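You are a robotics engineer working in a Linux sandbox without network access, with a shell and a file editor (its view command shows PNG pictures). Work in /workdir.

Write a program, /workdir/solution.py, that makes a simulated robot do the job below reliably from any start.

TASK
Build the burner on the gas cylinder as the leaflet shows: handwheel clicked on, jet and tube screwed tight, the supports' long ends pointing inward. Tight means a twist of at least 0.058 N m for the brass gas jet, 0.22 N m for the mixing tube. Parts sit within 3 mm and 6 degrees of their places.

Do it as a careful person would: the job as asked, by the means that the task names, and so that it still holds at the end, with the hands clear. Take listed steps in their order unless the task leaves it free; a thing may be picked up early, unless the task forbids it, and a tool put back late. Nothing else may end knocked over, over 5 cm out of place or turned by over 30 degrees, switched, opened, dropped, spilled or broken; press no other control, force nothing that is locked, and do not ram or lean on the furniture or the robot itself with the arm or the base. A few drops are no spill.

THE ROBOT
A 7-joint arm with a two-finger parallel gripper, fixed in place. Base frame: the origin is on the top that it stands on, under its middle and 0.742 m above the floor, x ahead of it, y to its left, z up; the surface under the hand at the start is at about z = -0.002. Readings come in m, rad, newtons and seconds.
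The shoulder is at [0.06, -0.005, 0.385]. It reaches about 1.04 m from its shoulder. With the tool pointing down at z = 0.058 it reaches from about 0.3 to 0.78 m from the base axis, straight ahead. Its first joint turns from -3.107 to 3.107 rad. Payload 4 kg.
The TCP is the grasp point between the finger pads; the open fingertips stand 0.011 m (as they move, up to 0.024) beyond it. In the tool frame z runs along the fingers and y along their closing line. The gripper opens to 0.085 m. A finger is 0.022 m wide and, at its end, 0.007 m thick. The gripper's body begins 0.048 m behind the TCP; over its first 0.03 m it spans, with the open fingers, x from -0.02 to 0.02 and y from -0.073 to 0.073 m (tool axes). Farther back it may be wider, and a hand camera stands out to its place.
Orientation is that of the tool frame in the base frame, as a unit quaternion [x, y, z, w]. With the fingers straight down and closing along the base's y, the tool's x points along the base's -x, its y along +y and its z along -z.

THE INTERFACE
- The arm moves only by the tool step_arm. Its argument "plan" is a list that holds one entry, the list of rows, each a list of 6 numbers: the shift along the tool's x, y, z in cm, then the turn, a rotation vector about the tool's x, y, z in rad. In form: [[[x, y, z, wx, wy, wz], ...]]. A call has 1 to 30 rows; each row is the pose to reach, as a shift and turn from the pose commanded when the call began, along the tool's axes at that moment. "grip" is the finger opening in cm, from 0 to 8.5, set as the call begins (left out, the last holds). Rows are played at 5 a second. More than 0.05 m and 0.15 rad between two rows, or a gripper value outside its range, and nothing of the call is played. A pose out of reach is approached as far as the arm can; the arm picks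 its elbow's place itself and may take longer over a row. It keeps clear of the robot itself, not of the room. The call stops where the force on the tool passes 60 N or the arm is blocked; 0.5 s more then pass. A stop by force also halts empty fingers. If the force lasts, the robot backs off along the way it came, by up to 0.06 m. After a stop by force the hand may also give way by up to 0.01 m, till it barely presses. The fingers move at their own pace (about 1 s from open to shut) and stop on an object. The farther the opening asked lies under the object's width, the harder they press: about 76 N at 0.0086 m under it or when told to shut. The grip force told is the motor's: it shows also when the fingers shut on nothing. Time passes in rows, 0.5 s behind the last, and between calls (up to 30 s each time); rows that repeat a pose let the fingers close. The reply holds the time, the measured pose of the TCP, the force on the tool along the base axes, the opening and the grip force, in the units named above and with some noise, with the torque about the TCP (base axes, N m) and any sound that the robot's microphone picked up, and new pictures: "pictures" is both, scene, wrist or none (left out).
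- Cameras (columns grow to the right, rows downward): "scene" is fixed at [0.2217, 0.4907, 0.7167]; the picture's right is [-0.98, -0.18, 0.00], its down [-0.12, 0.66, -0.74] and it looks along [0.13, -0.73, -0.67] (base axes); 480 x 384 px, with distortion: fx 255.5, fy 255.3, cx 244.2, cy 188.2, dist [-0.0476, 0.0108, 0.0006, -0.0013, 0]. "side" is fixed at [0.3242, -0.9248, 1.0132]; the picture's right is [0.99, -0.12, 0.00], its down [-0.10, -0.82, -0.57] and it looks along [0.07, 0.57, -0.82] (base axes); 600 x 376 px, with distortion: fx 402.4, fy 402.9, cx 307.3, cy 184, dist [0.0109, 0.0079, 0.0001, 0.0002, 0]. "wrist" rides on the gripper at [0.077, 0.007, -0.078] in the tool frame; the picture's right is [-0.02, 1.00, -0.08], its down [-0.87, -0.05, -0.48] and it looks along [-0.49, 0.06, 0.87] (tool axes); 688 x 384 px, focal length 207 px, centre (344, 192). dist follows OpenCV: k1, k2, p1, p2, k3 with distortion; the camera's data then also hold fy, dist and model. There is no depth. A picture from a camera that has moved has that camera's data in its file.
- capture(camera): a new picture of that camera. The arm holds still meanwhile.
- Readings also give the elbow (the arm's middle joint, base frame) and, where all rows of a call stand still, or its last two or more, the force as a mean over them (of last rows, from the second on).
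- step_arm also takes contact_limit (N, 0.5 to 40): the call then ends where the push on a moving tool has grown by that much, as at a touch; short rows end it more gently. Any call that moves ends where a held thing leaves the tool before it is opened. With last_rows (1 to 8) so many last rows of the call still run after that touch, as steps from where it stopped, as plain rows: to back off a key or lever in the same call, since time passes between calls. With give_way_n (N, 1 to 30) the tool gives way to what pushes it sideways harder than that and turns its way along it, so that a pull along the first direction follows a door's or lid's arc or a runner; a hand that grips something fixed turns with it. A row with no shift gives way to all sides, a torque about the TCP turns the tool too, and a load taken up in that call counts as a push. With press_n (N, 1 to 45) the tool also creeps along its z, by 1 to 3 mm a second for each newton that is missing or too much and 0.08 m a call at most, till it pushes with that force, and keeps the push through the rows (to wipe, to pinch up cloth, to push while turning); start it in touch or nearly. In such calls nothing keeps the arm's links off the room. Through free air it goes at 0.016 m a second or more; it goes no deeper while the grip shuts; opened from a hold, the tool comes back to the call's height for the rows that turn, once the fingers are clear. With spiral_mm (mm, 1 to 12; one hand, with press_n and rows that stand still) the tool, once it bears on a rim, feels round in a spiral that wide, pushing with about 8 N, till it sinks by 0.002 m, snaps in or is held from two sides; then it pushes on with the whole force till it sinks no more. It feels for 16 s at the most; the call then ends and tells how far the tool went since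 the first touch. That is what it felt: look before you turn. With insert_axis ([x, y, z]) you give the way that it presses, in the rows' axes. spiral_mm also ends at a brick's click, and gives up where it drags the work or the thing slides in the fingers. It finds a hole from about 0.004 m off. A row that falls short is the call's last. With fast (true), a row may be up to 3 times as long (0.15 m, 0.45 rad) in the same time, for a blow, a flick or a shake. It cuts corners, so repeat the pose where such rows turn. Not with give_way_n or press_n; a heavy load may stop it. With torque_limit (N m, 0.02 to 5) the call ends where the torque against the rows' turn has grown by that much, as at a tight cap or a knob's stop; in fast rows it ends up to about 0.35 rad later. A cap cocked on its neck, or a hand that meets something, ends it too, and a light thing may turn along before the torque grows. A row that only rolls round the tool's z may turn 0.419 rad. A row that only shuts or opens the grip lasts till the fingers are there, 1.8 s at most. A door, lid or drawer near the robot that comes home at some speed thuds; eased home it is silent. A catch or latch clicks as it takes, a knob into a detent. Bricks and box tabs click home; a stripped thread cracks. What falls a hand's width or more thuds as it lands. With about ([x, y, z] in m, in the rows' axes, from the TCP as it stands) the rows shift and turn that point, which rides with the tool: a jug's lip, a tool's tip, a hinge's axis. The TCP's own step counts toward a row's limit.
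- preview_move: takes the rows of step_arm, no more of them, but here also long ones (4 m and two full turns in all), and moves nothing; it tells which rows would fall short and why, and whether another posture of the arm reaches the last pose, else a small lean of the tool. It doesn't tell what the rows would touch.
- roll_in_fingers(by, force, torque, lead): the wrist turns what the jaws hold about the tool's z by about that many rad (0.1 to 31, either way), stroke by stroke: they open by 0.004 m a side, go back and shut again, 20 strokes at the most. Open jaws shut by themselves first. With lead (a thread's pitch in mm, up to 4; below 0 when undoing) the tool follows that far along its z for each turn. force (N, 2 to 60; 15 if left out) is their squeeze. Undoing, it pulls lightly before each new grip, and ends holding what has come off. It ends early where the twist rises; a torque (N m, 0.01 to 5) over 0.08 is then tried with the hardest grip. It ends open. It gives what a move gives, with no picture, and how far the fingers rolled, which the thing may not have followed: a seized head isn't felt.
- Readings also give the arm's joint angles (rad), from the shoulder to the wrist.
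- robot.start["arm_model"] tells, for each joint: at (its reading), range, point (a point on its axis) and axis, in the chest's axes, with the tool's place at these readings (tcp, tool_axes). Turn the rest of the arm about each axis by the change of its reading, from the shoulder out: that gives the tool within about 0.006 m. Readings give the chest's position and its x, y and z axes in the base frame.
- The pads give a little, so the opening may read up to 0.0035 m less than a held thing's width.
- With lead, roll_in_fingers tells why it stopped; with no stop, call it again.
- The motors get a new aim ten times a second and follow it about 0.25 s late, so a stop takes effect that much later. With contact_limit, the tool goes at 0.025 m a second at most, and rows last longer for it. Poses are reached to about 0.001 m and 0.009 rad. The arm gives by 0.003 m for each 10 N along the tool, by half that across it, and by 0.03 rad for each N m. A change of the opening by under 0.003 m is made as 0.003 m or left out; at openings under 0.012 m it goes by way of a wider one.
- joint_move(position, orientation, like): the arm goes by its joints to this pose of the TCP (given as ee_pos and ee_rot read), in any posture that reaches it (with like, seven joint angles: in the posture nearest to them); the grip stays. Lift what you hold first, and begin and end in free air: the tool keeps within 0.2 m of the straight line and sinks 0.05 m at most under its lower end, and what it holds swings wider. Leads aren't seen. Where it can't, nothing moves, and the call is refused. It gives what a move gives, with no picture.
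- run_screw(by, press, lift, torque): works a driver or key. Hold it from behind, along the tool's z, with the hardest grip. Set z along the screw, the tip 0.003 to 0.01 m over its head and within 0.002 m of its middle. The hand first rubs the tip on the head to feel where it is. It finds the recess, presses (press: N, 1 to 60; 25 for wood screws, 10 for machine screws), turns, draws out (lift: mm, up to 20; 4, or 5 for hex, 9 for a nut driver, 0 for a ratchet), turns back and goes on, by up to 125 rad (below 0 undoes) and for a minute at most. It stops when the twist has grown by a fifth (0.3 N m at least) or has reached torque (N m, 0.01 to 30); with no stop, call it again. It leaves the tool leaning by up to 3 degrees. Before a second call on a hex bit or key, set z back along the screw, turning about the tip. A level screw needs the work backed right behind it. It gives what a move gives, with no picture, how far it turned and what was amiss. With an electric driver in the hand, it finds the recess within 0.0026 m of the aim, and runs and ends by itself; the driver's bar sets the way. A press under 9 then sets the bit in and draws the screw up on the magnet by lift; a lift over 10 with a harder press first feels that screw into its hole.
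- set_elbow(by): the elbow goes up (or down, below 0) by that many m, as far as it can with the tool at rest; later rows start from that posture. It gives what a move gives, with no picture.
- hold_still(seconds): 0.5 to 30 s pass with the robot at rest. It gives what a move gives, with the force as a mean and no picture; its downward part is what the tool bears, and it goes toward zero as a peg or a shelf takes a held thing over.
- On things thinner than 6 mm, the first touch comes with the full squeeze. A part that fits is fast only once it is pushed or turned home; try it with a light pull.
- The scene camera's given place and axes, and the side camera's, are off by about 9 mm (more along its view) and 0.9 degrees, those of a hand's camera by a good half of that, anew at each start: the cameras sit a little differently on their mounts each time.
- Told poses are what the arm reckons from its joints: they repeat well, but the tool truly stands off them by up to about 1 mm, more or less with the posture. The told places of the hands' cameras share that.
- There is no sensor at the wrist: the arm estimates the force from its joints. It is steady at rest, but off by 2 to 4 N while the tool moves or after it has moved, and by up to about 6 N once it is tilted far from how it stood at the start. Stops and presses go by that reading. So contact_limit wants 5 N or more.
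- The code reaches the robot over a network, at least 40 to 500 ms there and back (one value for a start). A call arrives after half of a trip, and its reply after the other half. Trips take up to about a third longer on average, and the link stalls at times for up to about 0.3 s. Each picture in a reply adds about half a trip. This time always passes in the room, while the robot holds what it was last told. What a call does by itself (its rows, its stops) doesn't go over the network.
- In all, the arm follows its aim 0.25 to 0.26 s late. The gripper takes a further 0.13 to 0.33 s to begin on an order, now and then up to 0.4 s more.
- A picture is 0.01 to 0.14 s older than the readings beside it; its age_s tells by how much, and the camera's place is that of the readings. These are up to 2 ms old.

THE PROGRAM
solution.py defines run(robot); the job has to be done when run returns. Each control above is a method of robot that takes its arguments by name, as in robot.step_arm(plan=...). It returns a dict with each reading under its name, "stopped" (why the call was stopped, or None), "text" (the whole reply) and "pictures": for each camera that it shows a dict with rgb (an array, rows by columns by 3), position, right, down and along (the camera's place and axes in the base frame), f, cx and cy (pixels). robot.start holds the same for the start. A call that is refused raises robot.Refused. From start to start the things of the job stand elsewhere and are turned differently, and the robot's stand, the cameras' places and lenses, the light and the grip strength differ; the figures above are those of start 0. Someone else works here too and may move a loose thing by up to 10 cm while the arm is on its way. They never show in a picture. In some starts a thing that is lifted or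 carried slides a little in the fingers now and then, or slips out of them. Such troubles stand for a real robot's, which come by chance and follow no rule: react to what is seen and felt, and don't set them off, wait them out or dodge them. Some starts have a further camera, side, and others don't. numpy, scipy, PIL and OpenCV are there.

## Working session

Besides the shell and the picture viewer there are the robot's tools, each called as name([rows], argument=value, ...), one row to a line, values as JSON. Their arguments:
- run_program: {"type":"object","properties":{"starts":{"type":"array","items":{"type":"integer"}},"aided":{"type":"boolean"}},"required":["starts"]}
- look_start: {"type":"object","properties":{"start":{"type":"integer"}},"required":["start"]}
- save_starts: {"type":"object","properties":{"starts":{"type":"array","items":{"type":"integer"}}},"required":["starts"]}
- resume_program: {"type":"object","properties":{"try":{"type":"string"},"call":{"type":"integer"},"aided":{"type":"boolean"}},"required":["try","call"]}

Start 0 reads:
time: 0.0
ee_pos: [0.4512, -0.0873, 0.4401]
ee_rot: [-0.001, 1.0, 0.0, 0.0]
contact_force: [0.0, 0.0, 0.0]
torque: [0.0, 0.0, 0.0]
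finger_gap: 0.0852
finger_force: 0.1
joint angles: [0.021, 0.215, 0.312, 1.511, -0.066, 1.426, -2.847]
elbow: [0.1521, -0.004, 0.7948]
chest position: [0.0, -0.0001, 0.3848]
chest axes: [[1.0, 0.0, 0.0], [0.0, 1.0, 0.0], [0.0, 0.0, 1.0]]
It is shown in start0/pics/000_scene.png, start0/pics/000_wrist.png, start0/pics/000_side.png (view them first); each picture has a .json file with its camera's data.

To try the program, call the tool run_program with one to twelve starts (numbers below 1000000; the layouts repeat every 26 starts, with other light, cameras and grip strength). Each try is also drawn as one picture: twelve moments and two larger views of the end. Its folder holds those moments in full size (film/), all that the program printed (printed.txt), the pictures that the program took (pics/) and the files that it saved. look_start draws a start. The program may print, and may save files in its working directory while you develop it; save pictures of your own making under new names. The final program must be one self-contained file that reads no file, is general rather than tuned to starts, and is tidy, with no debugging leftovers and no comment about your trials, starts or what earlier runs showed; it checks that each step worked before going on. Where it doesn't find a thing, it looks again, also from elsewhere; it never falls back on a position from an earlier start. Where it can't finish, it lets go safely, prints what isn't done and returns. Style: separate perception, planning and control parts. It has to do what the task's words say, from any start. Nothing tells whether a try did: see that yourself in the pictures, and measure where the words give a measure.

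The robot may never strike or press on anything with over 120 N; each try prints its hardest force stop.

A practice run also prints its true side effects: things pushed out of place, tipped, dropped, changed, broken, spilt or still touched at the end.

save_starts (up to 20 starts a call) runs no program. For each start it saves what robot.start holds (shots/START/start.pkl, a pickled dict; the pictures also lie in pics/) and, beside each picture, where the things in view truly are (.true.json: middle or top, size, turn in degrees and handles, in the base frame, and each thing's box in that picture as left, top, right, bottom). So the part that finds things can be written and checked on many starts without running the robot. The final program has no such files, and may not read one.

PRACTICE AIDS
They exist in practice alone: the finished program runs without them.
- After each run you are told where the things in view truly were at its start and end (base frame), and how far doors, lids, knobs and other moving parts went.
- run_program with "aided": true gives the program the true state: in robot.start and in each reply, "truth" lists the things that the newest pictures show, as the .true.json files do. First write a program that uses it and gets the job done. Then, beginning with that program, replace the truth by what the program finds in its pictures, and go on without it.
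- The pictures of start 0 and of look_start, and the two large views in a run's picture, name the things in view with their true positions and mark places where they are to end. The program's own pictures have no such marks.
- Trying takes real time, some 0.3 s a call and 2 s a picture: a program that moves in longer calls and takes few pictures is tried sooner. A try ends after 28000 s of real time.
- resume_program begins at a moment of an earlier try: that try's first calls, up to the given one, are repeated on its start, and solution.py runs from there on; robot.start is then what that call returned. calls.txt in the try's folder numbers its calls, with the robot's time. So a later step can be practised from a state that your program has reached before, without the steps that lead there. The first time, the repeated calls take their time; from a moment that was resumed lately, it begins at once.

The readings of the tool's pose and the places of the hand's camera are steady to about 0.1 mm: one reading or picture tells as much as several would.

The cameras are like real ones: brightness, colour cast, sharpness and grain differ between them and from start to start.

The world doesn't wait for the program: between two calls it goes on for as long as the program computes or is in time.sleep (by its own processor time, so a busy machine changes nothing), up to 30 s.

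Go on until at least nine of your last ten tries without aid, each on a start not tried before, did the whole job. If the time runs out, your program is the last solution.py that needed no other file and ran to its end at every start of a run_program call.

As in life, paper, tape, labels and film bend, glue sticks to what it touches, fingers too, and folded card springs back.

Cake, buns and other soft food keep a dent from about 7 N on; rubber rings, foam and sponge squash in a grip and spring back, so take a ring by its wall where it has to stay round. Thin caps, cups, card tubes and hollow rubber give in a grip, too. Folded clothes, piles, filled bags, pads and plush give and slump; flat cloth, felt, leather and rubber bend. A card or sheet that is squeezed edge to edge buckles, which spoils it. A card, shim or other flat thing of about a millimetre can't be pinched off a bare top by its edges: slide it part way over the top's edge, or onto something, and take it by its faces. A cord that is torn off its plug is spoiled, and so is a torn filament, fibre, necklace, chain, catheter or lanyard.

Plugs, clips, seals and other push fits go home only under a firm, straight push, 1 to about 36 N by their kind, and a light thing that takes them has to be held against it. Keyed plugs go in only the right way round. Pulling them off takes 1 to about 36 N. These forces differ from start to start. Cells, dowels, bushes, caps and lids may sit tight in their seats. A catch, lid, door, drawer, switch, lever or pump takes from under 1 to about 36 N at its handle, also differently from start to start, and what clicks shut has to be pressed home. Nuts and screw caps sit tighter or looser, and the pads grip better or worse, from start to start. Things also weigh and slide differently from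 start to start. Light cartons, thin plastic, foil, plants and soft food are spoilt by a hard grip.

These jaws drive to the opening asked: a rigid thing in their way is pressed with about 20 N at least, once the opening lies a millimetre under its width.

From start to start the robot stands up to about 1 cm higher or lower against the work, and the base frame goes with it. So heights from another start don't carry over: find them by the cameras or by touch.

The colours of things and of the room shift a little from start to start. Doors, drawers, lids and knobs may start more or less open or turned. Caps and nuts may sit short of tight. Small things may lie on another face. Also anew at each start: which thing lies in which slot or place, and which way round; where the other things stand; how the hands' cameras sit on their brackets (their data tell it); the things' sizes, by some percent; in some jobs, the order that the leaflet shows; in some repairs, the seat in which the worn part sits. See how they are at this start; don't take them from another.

```bash
cd /workdir; ls -laR . | head -50; cat start0/pics/*.json; nproc; free -g; python3 -V
```

```text
.:
total 16
drwxr-xr-x  4 agent agent 4096 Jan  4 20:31 .
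drwxr-xr-x 22 root  root  4096 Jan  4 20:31 ..
drwxr-xr-x  2 agent agent 4096 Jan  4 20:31 pics
drwxr-xr-x  3 agent agent 4096 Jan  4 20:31 start0

./pics:
total 8
drwxr-xr-x 2 agent agent 4096 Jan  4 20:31 .
drwxr-xr-x 4 agent agent 4096 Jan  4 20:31 ..

./start0:
total 12
drwxr-xr-x 3 agent agent 4096 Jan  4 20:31 .
drwxr-xr-x 4 agent agent 4096 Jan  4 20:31 ..
drwxr-xr-x 2 agent agent 4096 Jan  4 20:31 pics

./start0/pics:
total 984
drwxr-xr-x 2 agent agent   4096 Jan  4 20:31 .
drwxr-xr-x 3 agent agent   4096 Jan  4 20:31 ..
-rw-r--r-- 1 agent agent    276 Jan  1  1970 000_scene.json
-rw-r--r-- 1 agent agent 266273 Jan  1  1970 000_scene.png
-rw-r--r-- 1 agent agent    276 Jan  1  1970 000_side.json
-rw-r--r-- 1 agent agent 332494 Jan  1  1970 000_side.png
-rw-r--r-- 1 agent agent    199 Jan  1  1970 000_wrist.json
-rw-r--r-- 1 agent agent 380566 Jan  1  1970 000_wrist.png
{"position": [0.2217, 0.4907, 0.7167], "right": [-0.9835, -0.1811, 0.0], "down": [-0.121, 0.657, -0.7441], "along": [0.1347, -0.7318, -0.6681], "f": 255.5, "cx": 244.2, "cy": 188.2, "fy": 255.3, "dist": [-0.0476, 0.0108, 0.0006, -0.0013, 0], "model": "radial", "age_s": 0.038}{"position": [0.3242, -0.9248, 1.0132], "right": [0.9929, -0.1189, 0.0], "down": [-0.0976, -0.8152, -0.5708], "along": [0.0679, 0.5668, -0.8211], "f": 402.4, "cx": 307.3, "cy": 184.0, "fy": 402.9, "dist": [0.0109, 0.0079, 0.0001, 0.0002, 0], "model": "radial", "age_s": 0.057}{"position": [0.3752, -0.0803, 0.5196], "right": [0.0144, 0.9967, 0.0797], "down": [0.8729, -0.0514, 0.4852], "along": [0.4877, 0.0626, -0.8707], "f": 206.6, "cx": 344.0, "cy": 192.0, "age_s": 0.027}2
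               total        used        free      shared  buff/cache   available
Mem:               3           0           3           0           0           3
Swap:              0           0           0
Python 3.13.15
```

View /workdir/start0/pics/000_scene.png

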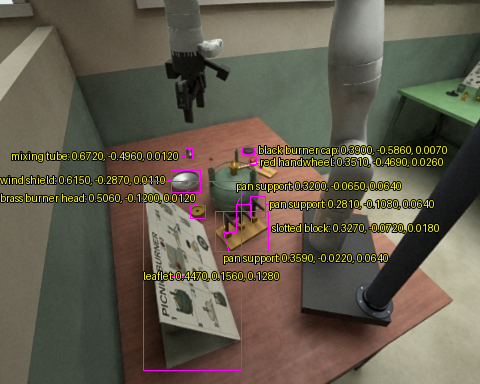

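View /workdir/start0/pics/000_wrist.png

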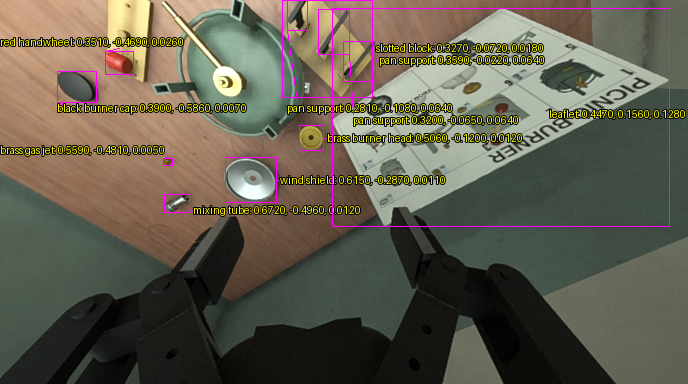

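View /workdir/start0/pics/000_side.png

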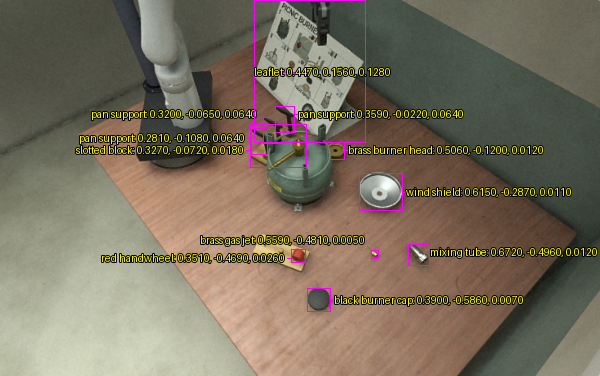

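save_starts(starts=[0,1,2,3,4,5,6,7,8,9,10,11,12])

```text
shots/0: start.pkl, pics/000_scene.true.json, pics/000_wrist.true.json, pics/000_side.true.json
shots/1: start.pkl, pics/000_scene.true.json, pics/000_wrist.true.json, pics/000_side.true.json
shots/2: start.pkl, pics/000_scene.true.json, pics/000_wrist.true.json, pics/000_side.true.json
shots/3: start.pkl, pics/000_scene.true.json, pics/000_wrist.true.json, pics/000_side.true.json
shots/4: start.pkl, pics/000_scene.true.json, pics/000_wrist.true.json, pics/000_side.true.json
shots/5: start.pkl, pics/000_scene.true.json, pics/000_wrist.true.json, pics/000_side.true.json
shots/6: start.pkl, pics/000_scene.true.json, pics/000_wrist.true.json, pics/000_side.true.json
shots/7: start.pkl, pics/000_scene.true.json, pics/000_wrist.true.json, pics/000_side.true.json
shots/8: start.pkl, pics/000_scene.true.json, pics/000_wrist.true.json, pics/000_side.true.json
shots/9: start.pkl, pics/000_scene.true.json, pics/000_wrist.true.json, pics/000_side.true.json
shots/10: start.pkl, pics/000_scene.true.json, pics/000_wrist.true.json, pics/000_side.true.json
shots/11: start.pkl, pics/000_scene.true.json, pics/000_wrist.true.json, pics/000_side.true.json
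shots/12: start.pkl, pics/000_scene.true.json, pics/000_wrist.true.json, pics/000_side.true.json
```

look_start(start=1)

```text
time: 0.0
ee_pos: [0.4567, 0.0566, 0.4414]
ee_rot: [0.0, 1.0, 0.0, 0.001]
contact_force: [0.0, 0.0, 0.0]
torque: [0.0, 0.0, 0.0]
finger_gap: 0.0851
finger_force: 0.0
joint angles: [-0.607, 0.389, -1.096, 1.478, 0.347, 1.48, 2.656]
elbow: [0.182, -0.0959, 0.776]
chest position: [-0.0, 0.0, 0.3846]
chest axes: [[1.0, -0.0001, 0.0], [0.0001, 1.0, 0.0], [0.0, 0.0, 1.0]]
pictures: runs/002_start1/pics/000_scene.png, runs/002_start1/pics/000_wrist.png, runs/002_start1/pics/000_side.png
```

```bash
cd /workdir; ls -R shots/0 runs; cat shots/0/pics/000_side.true.json; echo; cat shots/0/pics/000_wrist.true.json; python3 -c "
import pickle
d=pickle.load(open('shots/0/start.pkl','rb'))
for k,v in d.items():
    if k!='pictures': print(k,v)
for k,v in d['pictures'].items(): print(k,{a:(b if a!='rgb' else b.shape) for a,b in v.items()})
"
```

```text
runs:
002_start1

runs/002_start1:
pics

runs/002_start1/pics:
000_scene.json
000_scene.png
000_side.json
000_side.png
000_wrist.json
000_wrist.png

shots/0:
pics
start.pkl

shots/0/pics:
000_scene.json
000_scene.png
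000_scene.true.json
000_side.json
000_side.png
000_side.true.json
000_wrist.json
000_wrist.png
000_wrist.true.json
{"time_s": 0.0, "things": [{"name": "wind shield", "centre": [0.615, -0.287, 0.011], "size": [0.126, 0.126, 0.025], "yaw": -41.0, "tilt": 0, "foot_top_z": [-0.002, 0.024], "box": [359, 173, 402, 210]}, {"name": "brass burner head", "centre": [0.506, -0.12, 0.012], "size": [0.056, 0.056, 0.027], "yaw": 146.0, "tilt": 0, "foot_top_z": [-0.002, 0.025], "box": [327, 142, 344, 159]}, {"name": "black burner cap", "centre": [0.39, -0.586, 0.007], "size": [0.056, 0.056, 0.016], "yaw": 8.0, "tilt": 0, "foot_top_z": [-0.002, 0.015], "box": [307, 288, 330, 311]}, {"name": "pan support", "centre": [0.281, -0.108, 0.064], "size": [0.072, 0.006, 0.106], "yaw": -42.0, "tilt": 3, "foot_top_z": [0.009, 0.12], "box": [251, 128, 267, 154]}, {"name": "pan support", "centre": [0.32, -0.065, 0.064], "size": [0.072, 0.006, 0.106], "yaw": -42.0, "tilt": 3, "foot_top_z": [0.009, 0.12], "box": [263, 117, 283, 143]}, {"name": "pan support", "centre": [0.359, -0.022, 0.064], "size": [0.072, 0.006, 0.106], "yaw": -42.0, "tilt": 3, "foot_top_z": [0.009, 0.12], "box": [275, 106, 294, 132]}, {"name": "red handwheel", "centre": [0.351, -0.469, 0.026], "size": [0.033, 0.031, 0.024], "yaw": 151.0, "tilt": 90, "foot_top_z": [0.01, 0.041], "box": [291, 249, 305, 262]}, {"name": "brass gas jet", "centre": [0.559, -0.481, 0.005], "size": [0.014, 0.014, 0.017], "yaw": 48.0, "tilt": 90, "foot_top_z": [-0.002, 0.012], "box": [371, 250, 378, 258]}, {"name": "mixing tube", "centre": [0.672, -0.496, 0.012], "size": [0.031, 0.029, 0.053], "yaw": -152.0, "tilt": 94, "foot_top_z": [-0.005, 0.029], "box": [408, 244, 429, 265]}, {"name": "leaflet", "centre": [0.447, 0.156, 0.128], "size": [0.41, 0.188, 0.259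], "yaw": -59.0, "tilt": 0, "foot_top_z": [-0.002, 0.257], "box": [254, 0, 365, 142]}, {"name": "slotted block", "centre": [0.327, -0.072, 0.018], "size": [0.101, 0.164, 0.039], "yaw": -42.0, "tilt": 0, "foot_top_z": [-0.002, 0.037], "box": [250, 124, 306, 167]}]}
{"time_s": 0.0, "things": [{"name": "wind shield", "centre": [0.615, -0.287, 0.011], "size": [0.126, 0.126, 0.025], "yaw": -41.0, "tilt": 0, "foot_top_z": [-0.002, 0.024], "box": [225, 157, 276, 202]}, {"name": "brass burner head", "centre": [0.506, -0.12, 0.012], "size": [0.056, 0.056, 0.027], "yaw": 146.0, "tilt": 0, "foot_top_z": [-0.002, 0.025], "box": [299, 125, 323, 150]}, {"name": "black burner cap", "centre": [0.39, -0.586, 0.007], "size": [0.056, 0.056, 0.016], "yaw": 8.0, "tilt": 0, "foot_top_z": [-0.002, 0.015], "box": [57, 71, 96, 102]}, {"name": "pan support", "centre": [0.281, -0.108, 0.064], "size": [0.072, 0.006, 0.106], "yaw": -42.0, "tilt": 3, "foot_top_z": [0.009, 0.12], "box": [287, 0, 307, 30]}, {"name": "pan support", "centre": [0.32, -0.065, 0.064], "size": [0.072, 0.006, 0.106], "yaw": -42.0, "tilt": 3, "foot_top_z": [0.009, 0.12], "box": [318, 9, 349, 54]}, {"name": "pan support", "centre": [0.359, -0.022, 0.064], "size": [0.072, 0.006, 0.106], "yaw": -42.0, "tilt": 3, "foot_top_z": [0.009, 0.12], "box": [343, 41, 375, 81]}, {"name": "red handwheel", "centre": [0.351, -0.469, 0.026], "size": [0.033, 0.031, 0.024], "yaw": 151.0, "tilt": 90, "foot_top_z": [0.01, 0.041], "box": [105, 51, 133, 74]}, {"name": "brass gas jet", "centre": [0.559, -0.481, 0.005], "size": [0.014, 0.014, 0.017], "yaw": 48.0, "tilt": 90, "foot_top_z": [-0.002, 0.012], "box": [163, 158, 172, 165]}, {"name": "mixing tube", "centre": [0.672, -0.496, 0.012], "size": [0.031, 0.029, 0.053], "yaw": -152.0, "tilt": 94, "foot_top_z":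 [-0.005, 0.029], "box": [164, 194, 189, 212]}, {"name": "leaflet", "centre": [0.447, 0.156, 0.128], "size": [0.41, 0.188, 0.259], "yaw": -59.0, "tilt": 0, "foot_top_z": [-0.002, 0.257], "box": [332, 8, 669, 226]}, {"name": "slotted block", "centre": [0.327, -0.072, 0.018], "size": [0.101, 0.164, 0.039], "yaw": -42.0, "tilt": 0, "foot_top_z": [-0.002, 0.037], "box": [282, 0, 372, 97]}]}stopped None
text time: 0.0
ee_pos: [0.4512, -0.0873, 0.4401]
ee_rot: [-0.001, 1.0, 0.0, 0.0]
contact_force: [0.0, 0.0, 0.0]
torque: [0.0, 0.0, 0.0]
finger_gap: 0.0852
finger_force: 0.1
joint angles: [0.021, 0.215, 0.312, 1.511, -0.066, 1.426, -2.847]
elbow: [0.1521, -0.004, 0.7948]
chest position: [0.0, -0.0001, 0.3848]
chest axes: [[1.0, 0.0, 0.0], [0.0, 1.0, 0.0], [0.0, 0.0, 1.0]]
time 0.0
ee_pos [0.4512, -0.0873, 0.4401]
ee_rot [-0.001, 1.0, 0.0, 0.0]
contact_force [0.0, 0.0, 0.0]
torque [0.0, 0.0, 0.0]
finger_gap 0.0852
finger_force 0.1
joint angles [0.021, 0.215, 0.312, 1.511, -0.066, 1.426, -2.847]
elbow [0.1521, -0.004, 0.7948]
chest position [0.0, -0.0001, 0.3848]
chest axes [[1.0, 0.0, 0.0], [0.0, 1.0, 0.0], [0.0, 0.0, 1.0]]
arm_model {'at': [0.02182, 0.2152, 0.31276, 1.51128, -0.0665, 1.42628, -2.84663], 'range': [[-3.05433, 3.05433], [-2.19911, 2.19911], [-3.05433, 3.05433], [0.03491, 2.53073], [-3.05433, 3.05433], [-2.04204, 2.04204], [-3.05433, 3.05433]], 'point': [[0.06, 0.0, -0.1283], [0.0601, -0.0054, 0.0], [0.1052, -0.0108, 0.2056], [0.1519, -0.0037, 0.4107], [0.3511, -0.0573, 0.3801], [0.4514, -0.0875, 0.3648], [0.4514, -0.0873, 0.1973]], 'axis': [[0.0, 0.0, 1.0], [-0.0218, 0.9998, 0.0], [-0.2135, -0.0046, -0.9769], [0.2797, 0.9578, -0.0657], [-0.9471, 0.2865, 0.1447], [0.2896, 0.9572, 0.0001], [0.0006, -0.0003, 1.0]], 'slides': [False, False, False, False, False, False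, False], 'tcp': [0.4513, -0.0872, 0.0553], 'tool_axes': [[-1.0, -0.0012, 0.0006], [-0.0012, 1.0, 0.0003], [-0.0006, 0.0003, -1.0]]}
scene {'position': array([0.2217, 0.4907, 0.7167]), 'right': array([-0.9835, -0.1811,  0.    ]), 'down': array([-0.121 ,  0.657 , -0.7441]), 'along': array([ 0.1347, -0.7318, -0.6681]), 'f': 255.5, 'cx': 244.2, 'cy': 188.2, 'fy': 255.3, 'dist': array([-0.0476,  0.0108,  0.0006, -0.0013,  0.    ]), 'model': 'radial', 'age_s': 0.038, 'rgb': (384, 480, 3)}
wrist {'position': array([ 0.3752, -0.0803,  0.5196]), 'right': array([0.0144, 0.9967, 0.0797]), 'down': array([ 0.8729, -0.0514,  0.4852]), 'along': array([ 0.4877,  0.0626, -0.8707]), 'f': 206.6, 'cx': 344.0, 'cy': 192.0, 'age_s': 0.027, 'rgb': (384, 688, 3)}
side {'position': array([ 0.3242, -0.9248,  1.0132]), 'right': array([ 0.9929, -0.1189,  0.    ]), 'down': array([-0.0976, -0.8152, -0.5708]), 'along': array([ 0.0679,  0.5668, -0.8211]), 'f': 402.4, 'cx': 307.3, 'cy': 184.0, 'fy': 402.9, 'dist': array([0.0109, 0.0079, 0.0001, 0.0002, 0.    ]), 'model': 'radial', 'age_s': 0.057, 'rgb': (376, 600, 3)}
```

View /workdir/runs/002_start1/pics/000_side.png

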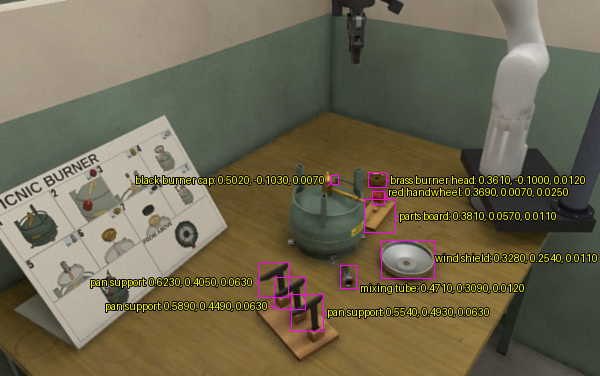

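save_starts(starts=[13,14,15,16,17,18,19,20,21,22,23,24,25])

```text
shots/13: start.pkl, pics/000_scene.true.json, pics/000_wrist.true.json, pics/000_side.true.json
shots/14: start.pkl, pics/000_scene.true.json, pics/000_wrist.true.json, pics/000_side.true.json
shots/15: start.pkl, pics/000_scene.true.json, pics/000_wrist.true.json, pics/000_side.true.json
shots/16: start.pkl, pics/000_scene.true.json, pics/000_wrist.true.json, pics/000_side.true.json
shots/17: start.pkl, pics/000_scene.true.json, pics/000_wrist.true.json, pics/000_side.true.json
shots/18: start.pkl, pics/000_scene.true.json, pics/000_wrist.true.json, pics/000_side.true.json
shots/19: start.pkl, pics/000_scene.true.json, pics/000_wrist.true.json, pics/000_side.true.json
shots/20: start.pkl, pics/000_scene.true.json, pics/000_wrist.true.json, pics/000_side.true.json
shots/21: start.pkl, pics/000_scene.true.json, pics/000_wrist.true.json, pics/000_side.true.json
shots/22: start.pkl, pics/000_scene.true.json, pics/000_wrist.true.json, pics/000_side.true.json
shots/23: start.pkl, pics/000_scene.true.json, pics/000_wrist.true.json, pics/000_side.true.json
shots/24: start.pkl, pics/000_scene.true.json, pics/000_wrist.true.json, pics/000_side.true.json
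shots/25: start.pkl, pics/000_scene.true.json, pics/000_wrist.true.json, pics/000_side.true.json
```

```bash
cd /workdir; mkdir -p dev; cat > dev/survey.py <<'E'
import json,glob,pickle,numpy as np,cv2
for s in range(26):
    T={}
    for f in glob.glob(f'shots/{s}/pics/*.true.json'):
        for t in json.load(open(f))['things']:
            T[(t['name'],tuple(t['centre']))]=t
    d=pickle.load(open(f'shots/{s}/start.pkl','rb'))
    print('==',s,d['ee_pos'],d['ee_rot'],[ (k,v['rgb'].shape[:2],v['f']) for k,v in d['pictures'].items()])
    for k in sorted(T):
        t=T[k]; print('   ',t['name'][:14].ljust(14),t['centre'],t['size'],t['yaw'],t['tilt'],t['foot_top_z'],{a:b for a,b in t.items() if a not in('name','centre','size','yaw','tilt','foot_top_z','box')} or '')
E
python3 dev/survey.py > dev/survey.txt; head -130 dev/survey.txt
python3 - <<'E'
import pickle,numpy as np,cv2
for cam in ['side','wrist','scene']:
  for part in range(3):
    ims=[]
    for s in range(part*9,min(26,part*9+9)):
        d=pickle.load(open(f'/workdir/shots/{s}/start.pkl','rb'))
        im=d['pictures'][cam]['rgb'][:,:,::-1].copy() if cam in d['pictures'] else np.zeros((376,600,3),np.uint8)
        cv2.putText(im,str(s),(5,25),0,0.9,(0,255,255),2)
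        ims.append(im)
    while len(ims)<9: ims.append(ims[0]*0)
    cv2.imwrite(f'/workdir/dev/m_{cam}{part}.png',np.vstack([np.hstack(ims[i*3:i*3+3]) for i in range(3)]))
E
```

```text
== 0 [0.4512, -0.0873, 0.4401] [-0.001, 1.0, 0.0, 0.0] [('scene', (384, 480), 255.5), ('wrist', (384, 688), 206.6), ('side', (376, 600), 402.4)]
    black burner c [0.39, -0.586, 0.007] [0.056, 0.056, 0.016] 8.0 0 [-0.002, 0.015] 
    brass burner h [0.506, -0.12, 0.012] [0.056, 0.056, 0.027] 146.0 0 [-0.002, 0.025] 
    brass gas jet  [0.559, -0.481, 0.005] [0.014, 0.014, 0.017] 48.0 90 [-0.002, 0.012] 
    leaflet        [0.447, 0.156, 0.128] [0.41, 0.188, 0.259] -59.0 0 [-0.002, 0.257] 
    mixing tube    [0.672, -0.496, 0.012] [0.031, 0.029, 0.053] -152.0 94 [-0.005, 0.029] 
    pan support    [0.281, -0.108, 0.064] [0.072, 0.006, 0.106] -42.0 3 [0.009, 0.12] 
    pan support    [0.32, -0.065, 0.064] [0.072, 0.006, 0.106] -42.0 3 [0.009, 0.12] 
    pan support    [0.359, -0.022, 0.064] [0.072, 0.006, 0.106] -42.0 3 [0.009, 0.12] 
    red handwheel  [0.351, -0.469, 0.026] [0.033, 0.031, 0.024] 151.0 90 [0.01, 0.041] 
    slotted block  [0.327, -0.072, 0.018] [0.101, 0.164, 0.039] -42.0 0 [-0.002, 0.037] 
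    wind shield    [0.615, -0.287, 0.011] [0.126, 0.126, 0.025] -41.0 0 [-0.002, 0.024] 
== 1 [0.4567, 0.0566, 0.4414] [0.0, 1.0, 0.0, 0.001] [('scene', (384, 480), 242.7), ('wrist', (384, 688), 197.3), ('side', (376, 600), 488.8)]
    black burner c [0.502, -0.103, 0.007] [0.054, 0.054, 0.016] 29.0 0 [-0.001, 0.015] 
    brass burner h [0.361, -0.1, 0.012] [0.054, 0.054, 0.026] -51.0 0 [-0.001, 0.025] 
    brass gas jet  [0.494, -0.032, 0.006] [0.014, 0.013, 0.017] -113.0 90 [-0.001, 0.012] 
    mixing tube    [0.471, 0.309, 0.012] [0.03, 0.028, 0.051] 9.0 94 [-0.004, 0.028] 
    pan support    [0.554, 0.493, 0.063] [0.069, 0.006, 0.103] -142.0 3 [0.009, 0.116] 
    pan support    [0.589, 0.449, 0.063] [0.069, 0.006, 0.103] -142.0 3 [0.009, 0.116] 
    pan support    [0.623, 0.405, 0.063] [0.069, 0.006, 0.103] -142.0 3 [0.009, 0.116] 
    parts board    [0.381, 0.057, 0.011] [0.14, 0.06, 0.024] -119.0 0 [-0.001, 0.023] 
    red handwheel  [0.369, 0.007, 0.025] [0.032, 0.03, 0.023] 62.0 90 [0.01, 0.04] 
    wind shield    [0.328, 0.254, 0.011] [0.121, 0.121, 0.024] -52.0 0 [-0.001, 0.023] 
== 2 [0.3824, -0.2238, 0.4902] [0.001, 1.0, 0.0, 0.0] [('scene', (384, 480), 171.0), ('wrist', (384, 688), 170.4), ('side', (376, 600), 507.7)]
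    black burner c [0.205, -0.189, 0.0] [0.057, 0.057, 0.017] 91.0 0 [-0.008, 0.009] 
    brass burner h [0.176, -0.327, 0.006] [0.057, 0.057, 0.027] -17.0 0 [-0.008, 0.019] 
    brass gas jet  [0.445, -0.298, -0.001] [0.015, 0.014, 0.018] 33.0 90 [-0.008, 0.006] 
    mixing tube    [0.485, -0.118, 0.006] [0.031, 0.03, 0.054] -125.0 94 [-0.011, 0.023] 
    pan support    [0.293, -0.673, 0.059] [0.072, 0.006, 0.108] 92.0 3 [0.003, 0.115] 
    pan support    [0.351, -0.671, 0.059] [0.072, 0.006, 0.108] 92.0 3 [0.003, 0.115] 
    pan support    [0.41, -0.669, 0.059] [0.072, 0.006, 0.108] 92.0 3 [0.003, 0.115] 
    red handwheel  [0.548, -0.248, 0.019] [0.033, 0.032, 0.024] -83.0 90 [0.004, 0.035] 
    wind shield    [0.31, 0.019, 0.005] [0.127, 0.127, 0.025] 3.0 0 [-0.008, 0.017] 
== 3 [0.3013, 0.3473, 0.4322] [0.0, 1.0, 0.0, 0.0] [('scene', (384, 480), 222.4), ('wrist', (384, 688), 207.4), ('side', (376, 600), 495.3)]
    black burner c [0.643, 0.518, 0.001] [0.057, 0.057, 0.017] -140.0 0 [-0.007, 0.01] 
    brass burner h [0.56, 0.317, 0.007] [0.057, 0.057, 0.028] 143.0 0 [-0.007, 0.021] 
    brass gas jet  [0.589, 0.194, 0.0] [0.015, 0.014, 0.018] -146.0 90 [-0.007, 0.007] 
    mixing tube    [0.63, 0.373, 0.007] [0.032, 0.03, 0.054] 18.0 94 [-0.01, 0.024] 
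    pan support    [-0.005, 0.292, 0.061] [0.073, 0.006, 0.109] -11.0 3 [0.004, 0.117] 
    pan support    [0.006, 0.35, 0.061] [0.073, 0.006, 0.109] -11.0 3 [0.004, 0.117] 
    pan support    [0.017, 0.409, 0.061] [0.073, 0.006, 0.109] -11.0 3 [0.004, 0.117] 
    red handwheel  [0.467, 0.218, 0.021] [0.034, 0.032, 0.025] 166.0 90 [0.005, 0.037] 
    wind shield    [0.373, 0.484, 0.006] [0.129, 0.129, 0.026] 163.0 0 [-0.007, 0.019] 
== 4 [0.2506, -0.3857, 0.4538] [-0.001, 1.0, 0.0, 0.0] [('scene', (384, 480), 208.2), ('wrist', (384, 688), 169.9), ('side', (376, 600), 498.4)]
    black burner c [0.903, -0.166, 0.003] [0.054, 0.054, 0.016] -14.0 0 [-0.005, 0.011] 
    brass burner h [0.486, -0.259, 0.008] [0.054, 0.054, 0.026] -165.0 0 [-0.005, 0.021] 
    brass gas jet  [0.406, -0.408, 0.002] [0.014, 0.013, 0.017] -2.0 90 [-0.005, 0.008] 
    mixing tube    [0.282, -0.201, 0.008] [0.03, 0.028, 0.051] -34.0 94 [-0.008, 0.024] 
    pan support    [0.288, -0.008, 0.059] [0.069, 0.006, 0.103] -35.0 3 [0.006, 0.113] 
    pan support    [0.32, 0.038, 0.059] [0.069, 0.006, 0.103] -35.0 3 [0.006, 0.113] 
    pan support    [0.352, 0.084, 0.059] [0.069, 0.006, 0.103] -35.0 3 [0.006, 0.113] 
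    red handwheel  [0.446, -0.391, 0.022] [0.032, 0.03, 0.023] 117.0 90 [0.006, 0.037] 
    wind shield    [0.652, 0.013, 0.007] [0.122, 0.122, 0.024] -122.0 0 [-0.005, 0.019] 
== 5 [0.3965, -0.1858, 0.419] [0.0, 1.0, -0.001, 0.0] [('scene', (384, 480), 213.0), ('wrist', (384, 688), 169.6), ('side', (376, 600), 441.8)]
    black burner c [0.655, -0.332, 0.002] [0.058, 0.058, 0.017] -42.0 0 [-0.006, 0.011] 
    brass burner h [0.389, -0.639, 0.008] [0.058, 0.058, 0.028] -44.0 0 [-0.006, 0.022] 
    brass gas jet  [0.744, -0.463, 0.001] [0.015, 0.014, 0.018] 46.0 90 [-0.006, 0.008] 
    leaflet        [0.465, 0.018, 0.131] [0.433, 0.199, 0.274] -58.0 0 [-0.006, 0.268] 
    mixing tube    [0.565, -0.308, 0.008] [0.032, 0.03, 0.055] -103.0 94 [-0.009, 0.025] 
    pan support    [0.219, -0.17, 0.062] [0.073, 0.006, 0.109] -61.0 3 [0.005, 0.118] 
    pan support    [0.271, -0.141, 0.062] [0.073, 0.006, 0.109] -61.0 3 [0.005, 0.118] 
    pan support    [0.323, -0.112, 0.062] [0.073, 0.006, 0.109] -61.0 3 [0.005, 0.118] 
    red handwheel  [0.584, -0.509, 0.022] [0.034, 0.032, 0.025] 129.0 90 [0.006, 0.038] 
    slotted block  [0.276, -0.15, 0.014] [0.104, 0.169, 0.04] -61.0 0 [-0.006, 0.034] 
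    wind shield    [0.674, -0.575, 0.007] [0.129, 0.129, 0.026] 135.0 0 [-0.006, 0.02] 
== 6 [0.3798, 0.1994, 0.4417] [0.0, 1.0, 0.0, 0.0] [('scene', (384, 480), 172.8), ('wrist', (384, 688), 202.5), ('side', (376, 600), 433.8)]
    black burner c [0.497, -0.047, 0.0] [0.054, 0.054, 0.016] 104.0 0 [-0.008, 0.008] 
    brass burner h [0.782, 0.312, 0.006] [0.054, 0.054, 0.026] 169.0 0 [-0.008, 0.019] 
    brass gas jet  [0.671, 0.015, -0.001] [0.014, 0.013, 0.017] 150.0 90 [-0.008, 0.006] 
    mixing tube    [0.802, 0.42, 0.005] [0.03, 0.028, 0.051] 170.0 94 [-0.011, 0.022] 
    pan support    [0.188, 0.141, 0.056] [0.069, 0.006, 0.103] -10.0 3 [0.003, 0.109] 
    pan support    [0.198, 0.196, 0.056] [0.069, 0.006, 0.103] -10.0 3 [0.003, 0.109] 
    pan support    [0.207, 0.251, 0.056] [0.069, 0.006, 0.103] -10.0 3 [0.003, 0.109] 
    red handwheel  [0.636, 0.27, 0.019] [0.032, 0.03, 0.023] 179.0 90 [0.004, 0.034] 
    wind shield    [0.431, 0.55, 0.005] [0.121, 0.121, 0.024] -42.0 0 [-0.008, 0.017] 
== 7 [0.3385, -0.3112, 0.4649] [-0.001, 1.0, -0.001, 0.001] [('scene', (384, 480), 194.0), ('wrist', (384, 688), 173.3), ('side', (376, 600), 513.3)]
    black burner c [0.315, -0.014, 0.0] [0.054, 0.054, 0.016] -80.0 0 [-0.008, 0.008] 
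    brass burner h [0.387, -0.309, 0.005] [0.054, 0.054, 0.026] -60.0 0 [-0.008, 0.018] 
    brass gas jet  [0.52, -0.257, -0.001] [0.014, 0.013, 0.017] 135.0 90 [-0.008, 0.005] 
    mixing tube    [0.49, -0.379, 0.005] [0.03, 0.028, 0.051] 55.0 94 [-0.011, 0.021] 
    pan support    [0.412, -0.646, 0.056] [0.069, 0.006, 0.102] 56.0 3 [0.003, 0.109] 
    pan support    [0.458, -0.677, 0.056] [0.069, 0.006, 0.102] 56.0 3 [0.003, 0.109] 
    pan support    [0.505, -0.708, 0.056] [0.069, 0.006, 0.102] 56.0 3 [0.003, 0.109] 
    red handwheel  [0.407, -0.105, 0.018] [0.032, 0.03, 0.023] -50.0 90 [0.003, 0.033] 
    wind shield    [0.225, -0.251, 0.004] [0.121, 0.121, 0.024] 101.0 0 [-0.008, 0.016] 
== 8 [0.4759, 0.2629, 0.4047] [0.0, 1.0, 0.001, 0.001] [('scene', (384, 480), 254.6), ('wrist', (384, 688), 197.7), ('side', (376, 600), 446.3)]
    black burner c [0.505, -0.211, 0.007] [0.058, 0.058, 0.017] -82.0 0 [-0.001, 0.016] 
    brass burner h [0.196, -0.262, 0.013] [0.058, 0.058, 0.028] 11.0 0 [-0.001, 0.027] 
    brass gas jet  [0.161, -0.002, 0.006] [0.015, 0.014, 0.018] -34.0 90 [-0.001, 0.013] 
    leaflet        [0.513, 0.509, 0.128] [0.41, 0.188, 0.259] -92.0 0 [-0.001, 0.258] 
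    mixing tube    [0.329, -0.057, 0.013] [0.032, 0.03, 0.055] 151.0 94 [-0.005, 0.03] 
    pan support    [0.149, 0.393, 0.066] [0.073, 0.006, 0.109] -85.0 4 [0.01, 0.123] 
    pan support    [0.208, 0.398, 0.066] [0.073, 0.006, 0.109] -85.0 4 [0.01, 0.123] 
    pan support    [0.267, 0.404, 0.067] [0.073, 0.006, 0.109] -85.0 3 [0.01, 0.123] 
    red handwheel  [0.242, -0.161, 0.027] [0.034, 0.032, 0.025] -65.0 91 [0.011, 0.043] 
    wind shield    [0.537, 0.114, 0.012] [0.129, 0.129, 0.026] -148.0 0 [-0.001, 0.025] 
== 9 [0.4491, -0.0939, 0.3918] [0.0, 1.0, 0.0, 0.001] [('scene', (384, 480), 220.7), ('wrist', (384, 688), 209.2), ('side', (376, 600), 482.7)]
    black burner c [0.109, 0.267, 0.004] [0.056, 0.056, 0.017] 99.0 0 [-0.004, 0.013] 
    brass burner h [0.373, 0.216, 0.01] [0.056, 0.056, 0.027] -61.0 0 [-0.004, 0.023] 
    brass gas jet  [0.483, -0.048, 0.003] [0.015, 0.014, 0.017] -179.0 90 [-0.004, 0.01] 
    mixing tube    [0.235, 0.285, 0.01] [0.031, 0.03, 0.053] 1.0 94 [-0.007, 0.027] 
    pan support    [0.484, -0.385, 0.063] [0.072, 0.006, 0.107] 105.0 4 [0.007, 0.118] 
    pan support    [0.54, -0.37, 0.063] [0.072, 0.006, 0.107] 105.0 3 [0.007, 0.118] 
    pan support    [0.597, -0.355, 0.063] [0.072, 0.006, 0.107] 105.0 3 [0.007, 0.118] 
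    red handwheel  [0.563, 0.186, 0.024] [0.033, 0.031, 0.024] -115.0 90 [0.008, 0.039] 
    wind shield    [0.31, 0.06, 0.009] [0.126, 0.126, 0.025] 163.0 0 [-0.004, 0.021] 
== 10 [0.4052, -0.2157, 0.4824] [0.0, 1.0, 0.0, 0.0] [('scene', (384, 480), 224.9), ('wrist', (384, 688), 176.9), ('side', (376, 600), 427.3)]
    black burner c [0.298, -0.514, 0.006] [0.054, 0.054, 0.016] -20.0 0 [-0.002, 0.014] 
    brass burner h [0.56, -0.587, 0.011] [0.054, 0.054, 0.026] -69.0 0 [-0.002, 0.024] 
    brass gas jet  [0.154, -0.408, 0.005] [0.014, 0.013, 0.017] 77.0 90 [-0.002, 0.012] 
    mixing tube    [0.312, -0.622, 0.011] [0.03, 0.028, 0.051] 158.0 94 [-0.005, 0.028] 
    pan support    [0.289, -0.085, 0.062] [0.069, 0.006, 0.103] -78.0 3 [0.009, 0.115] 
    pan support    [0.344, -0.073, 0.062] [0.069, 0.006, 0.103] -78.0 3 [0.009, 0.115] 
    pan support    [0.4, -0.073, 0.062] [0.069, 0.006, 0.103] 93.0 3 [0.009, 0.115] 
    red handwheel  [0.127, -0.56, 0.025] [0.032, 0.03, 0.023] 84.0 91 [0.009, 0.04] 
    wind shield    [0.46, -0.379, 0.01] [0.121, 0.121, 0.024] -165.0 0 [-0.002, 0.023] 
== 11 [0.1909, -0.3242, 0.484] [0.0, 1.0, 0.0, 0.0] [('scene', (384, 480), 207.2), ('wrist', (384, 688), 173.4), ('side', (376, 600), 513.3)]
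    black burner c [0.857, -0.34, 0.003] [0.055, 0.055, 0.016] -169.0 0 [-0.005, 0.011] 
    brass burner h [0.408, -0.317, 0.008] [0.055, 0.055, 0.026] 74.0 0 [-0.005, 0.021] 
    brass gas jet  [0.54, -0.4, 0.001] [0.014, 0.013, 0.017] -79.0 90 [-0.005, 0.008] 
    mixing tube    [0.361, -0.154, 0.008] [0.03, 0.029, 0.052] -6.0 94 [-0.009, 0.024] 
    pan support    [0.378, 0.038, 0.059] [0.07, 0.006, 0.104] -31.0 3 [0.005, 0.113] 
    pan support    [0.407, 0.087, 0.059] [0.07, 0.006, 0.104] -31.0 3 [0.005, 0.113] 
    pan support    [0.437, 0.135, 0.059] [0.07, 0.006, 0.104] -31.0 3 [0.005, 0.113] 
    red handwheel  [0.653, -0.393, 0.021] [0.032, 0.031, 0.024] -53.0 91 [0.006, 0.037] 
    wind shield    [0.667, -0.097, 0.007] [0.123, 0.123, 0.025] -8.0 0 [-0.005, 0.019] 
== 12 [0.397, -0.2322, 0.4836] [0.0, 1.0, 0.0, 0.0] [('scene', (384, 480), 241.0), ('wrist', (384, 688), 176.0), ('side', (376, 600), 315.2)]
    black burner c [0.897, 0.059, 0.007] [0.054, 0.054, 0.016] -127.0 0 [-0.001, 0.014] 
    brass burner h [0.933, 0.173, 0.012] [0.054, 0.054, 0.026] -144.0 0 [-0.001, 0.025] 
    mixing tube    [0.638, 0.042, 0.023] [0.03, 0.028, 0.051] 137.0 94 [0.007, 0.039] 
```

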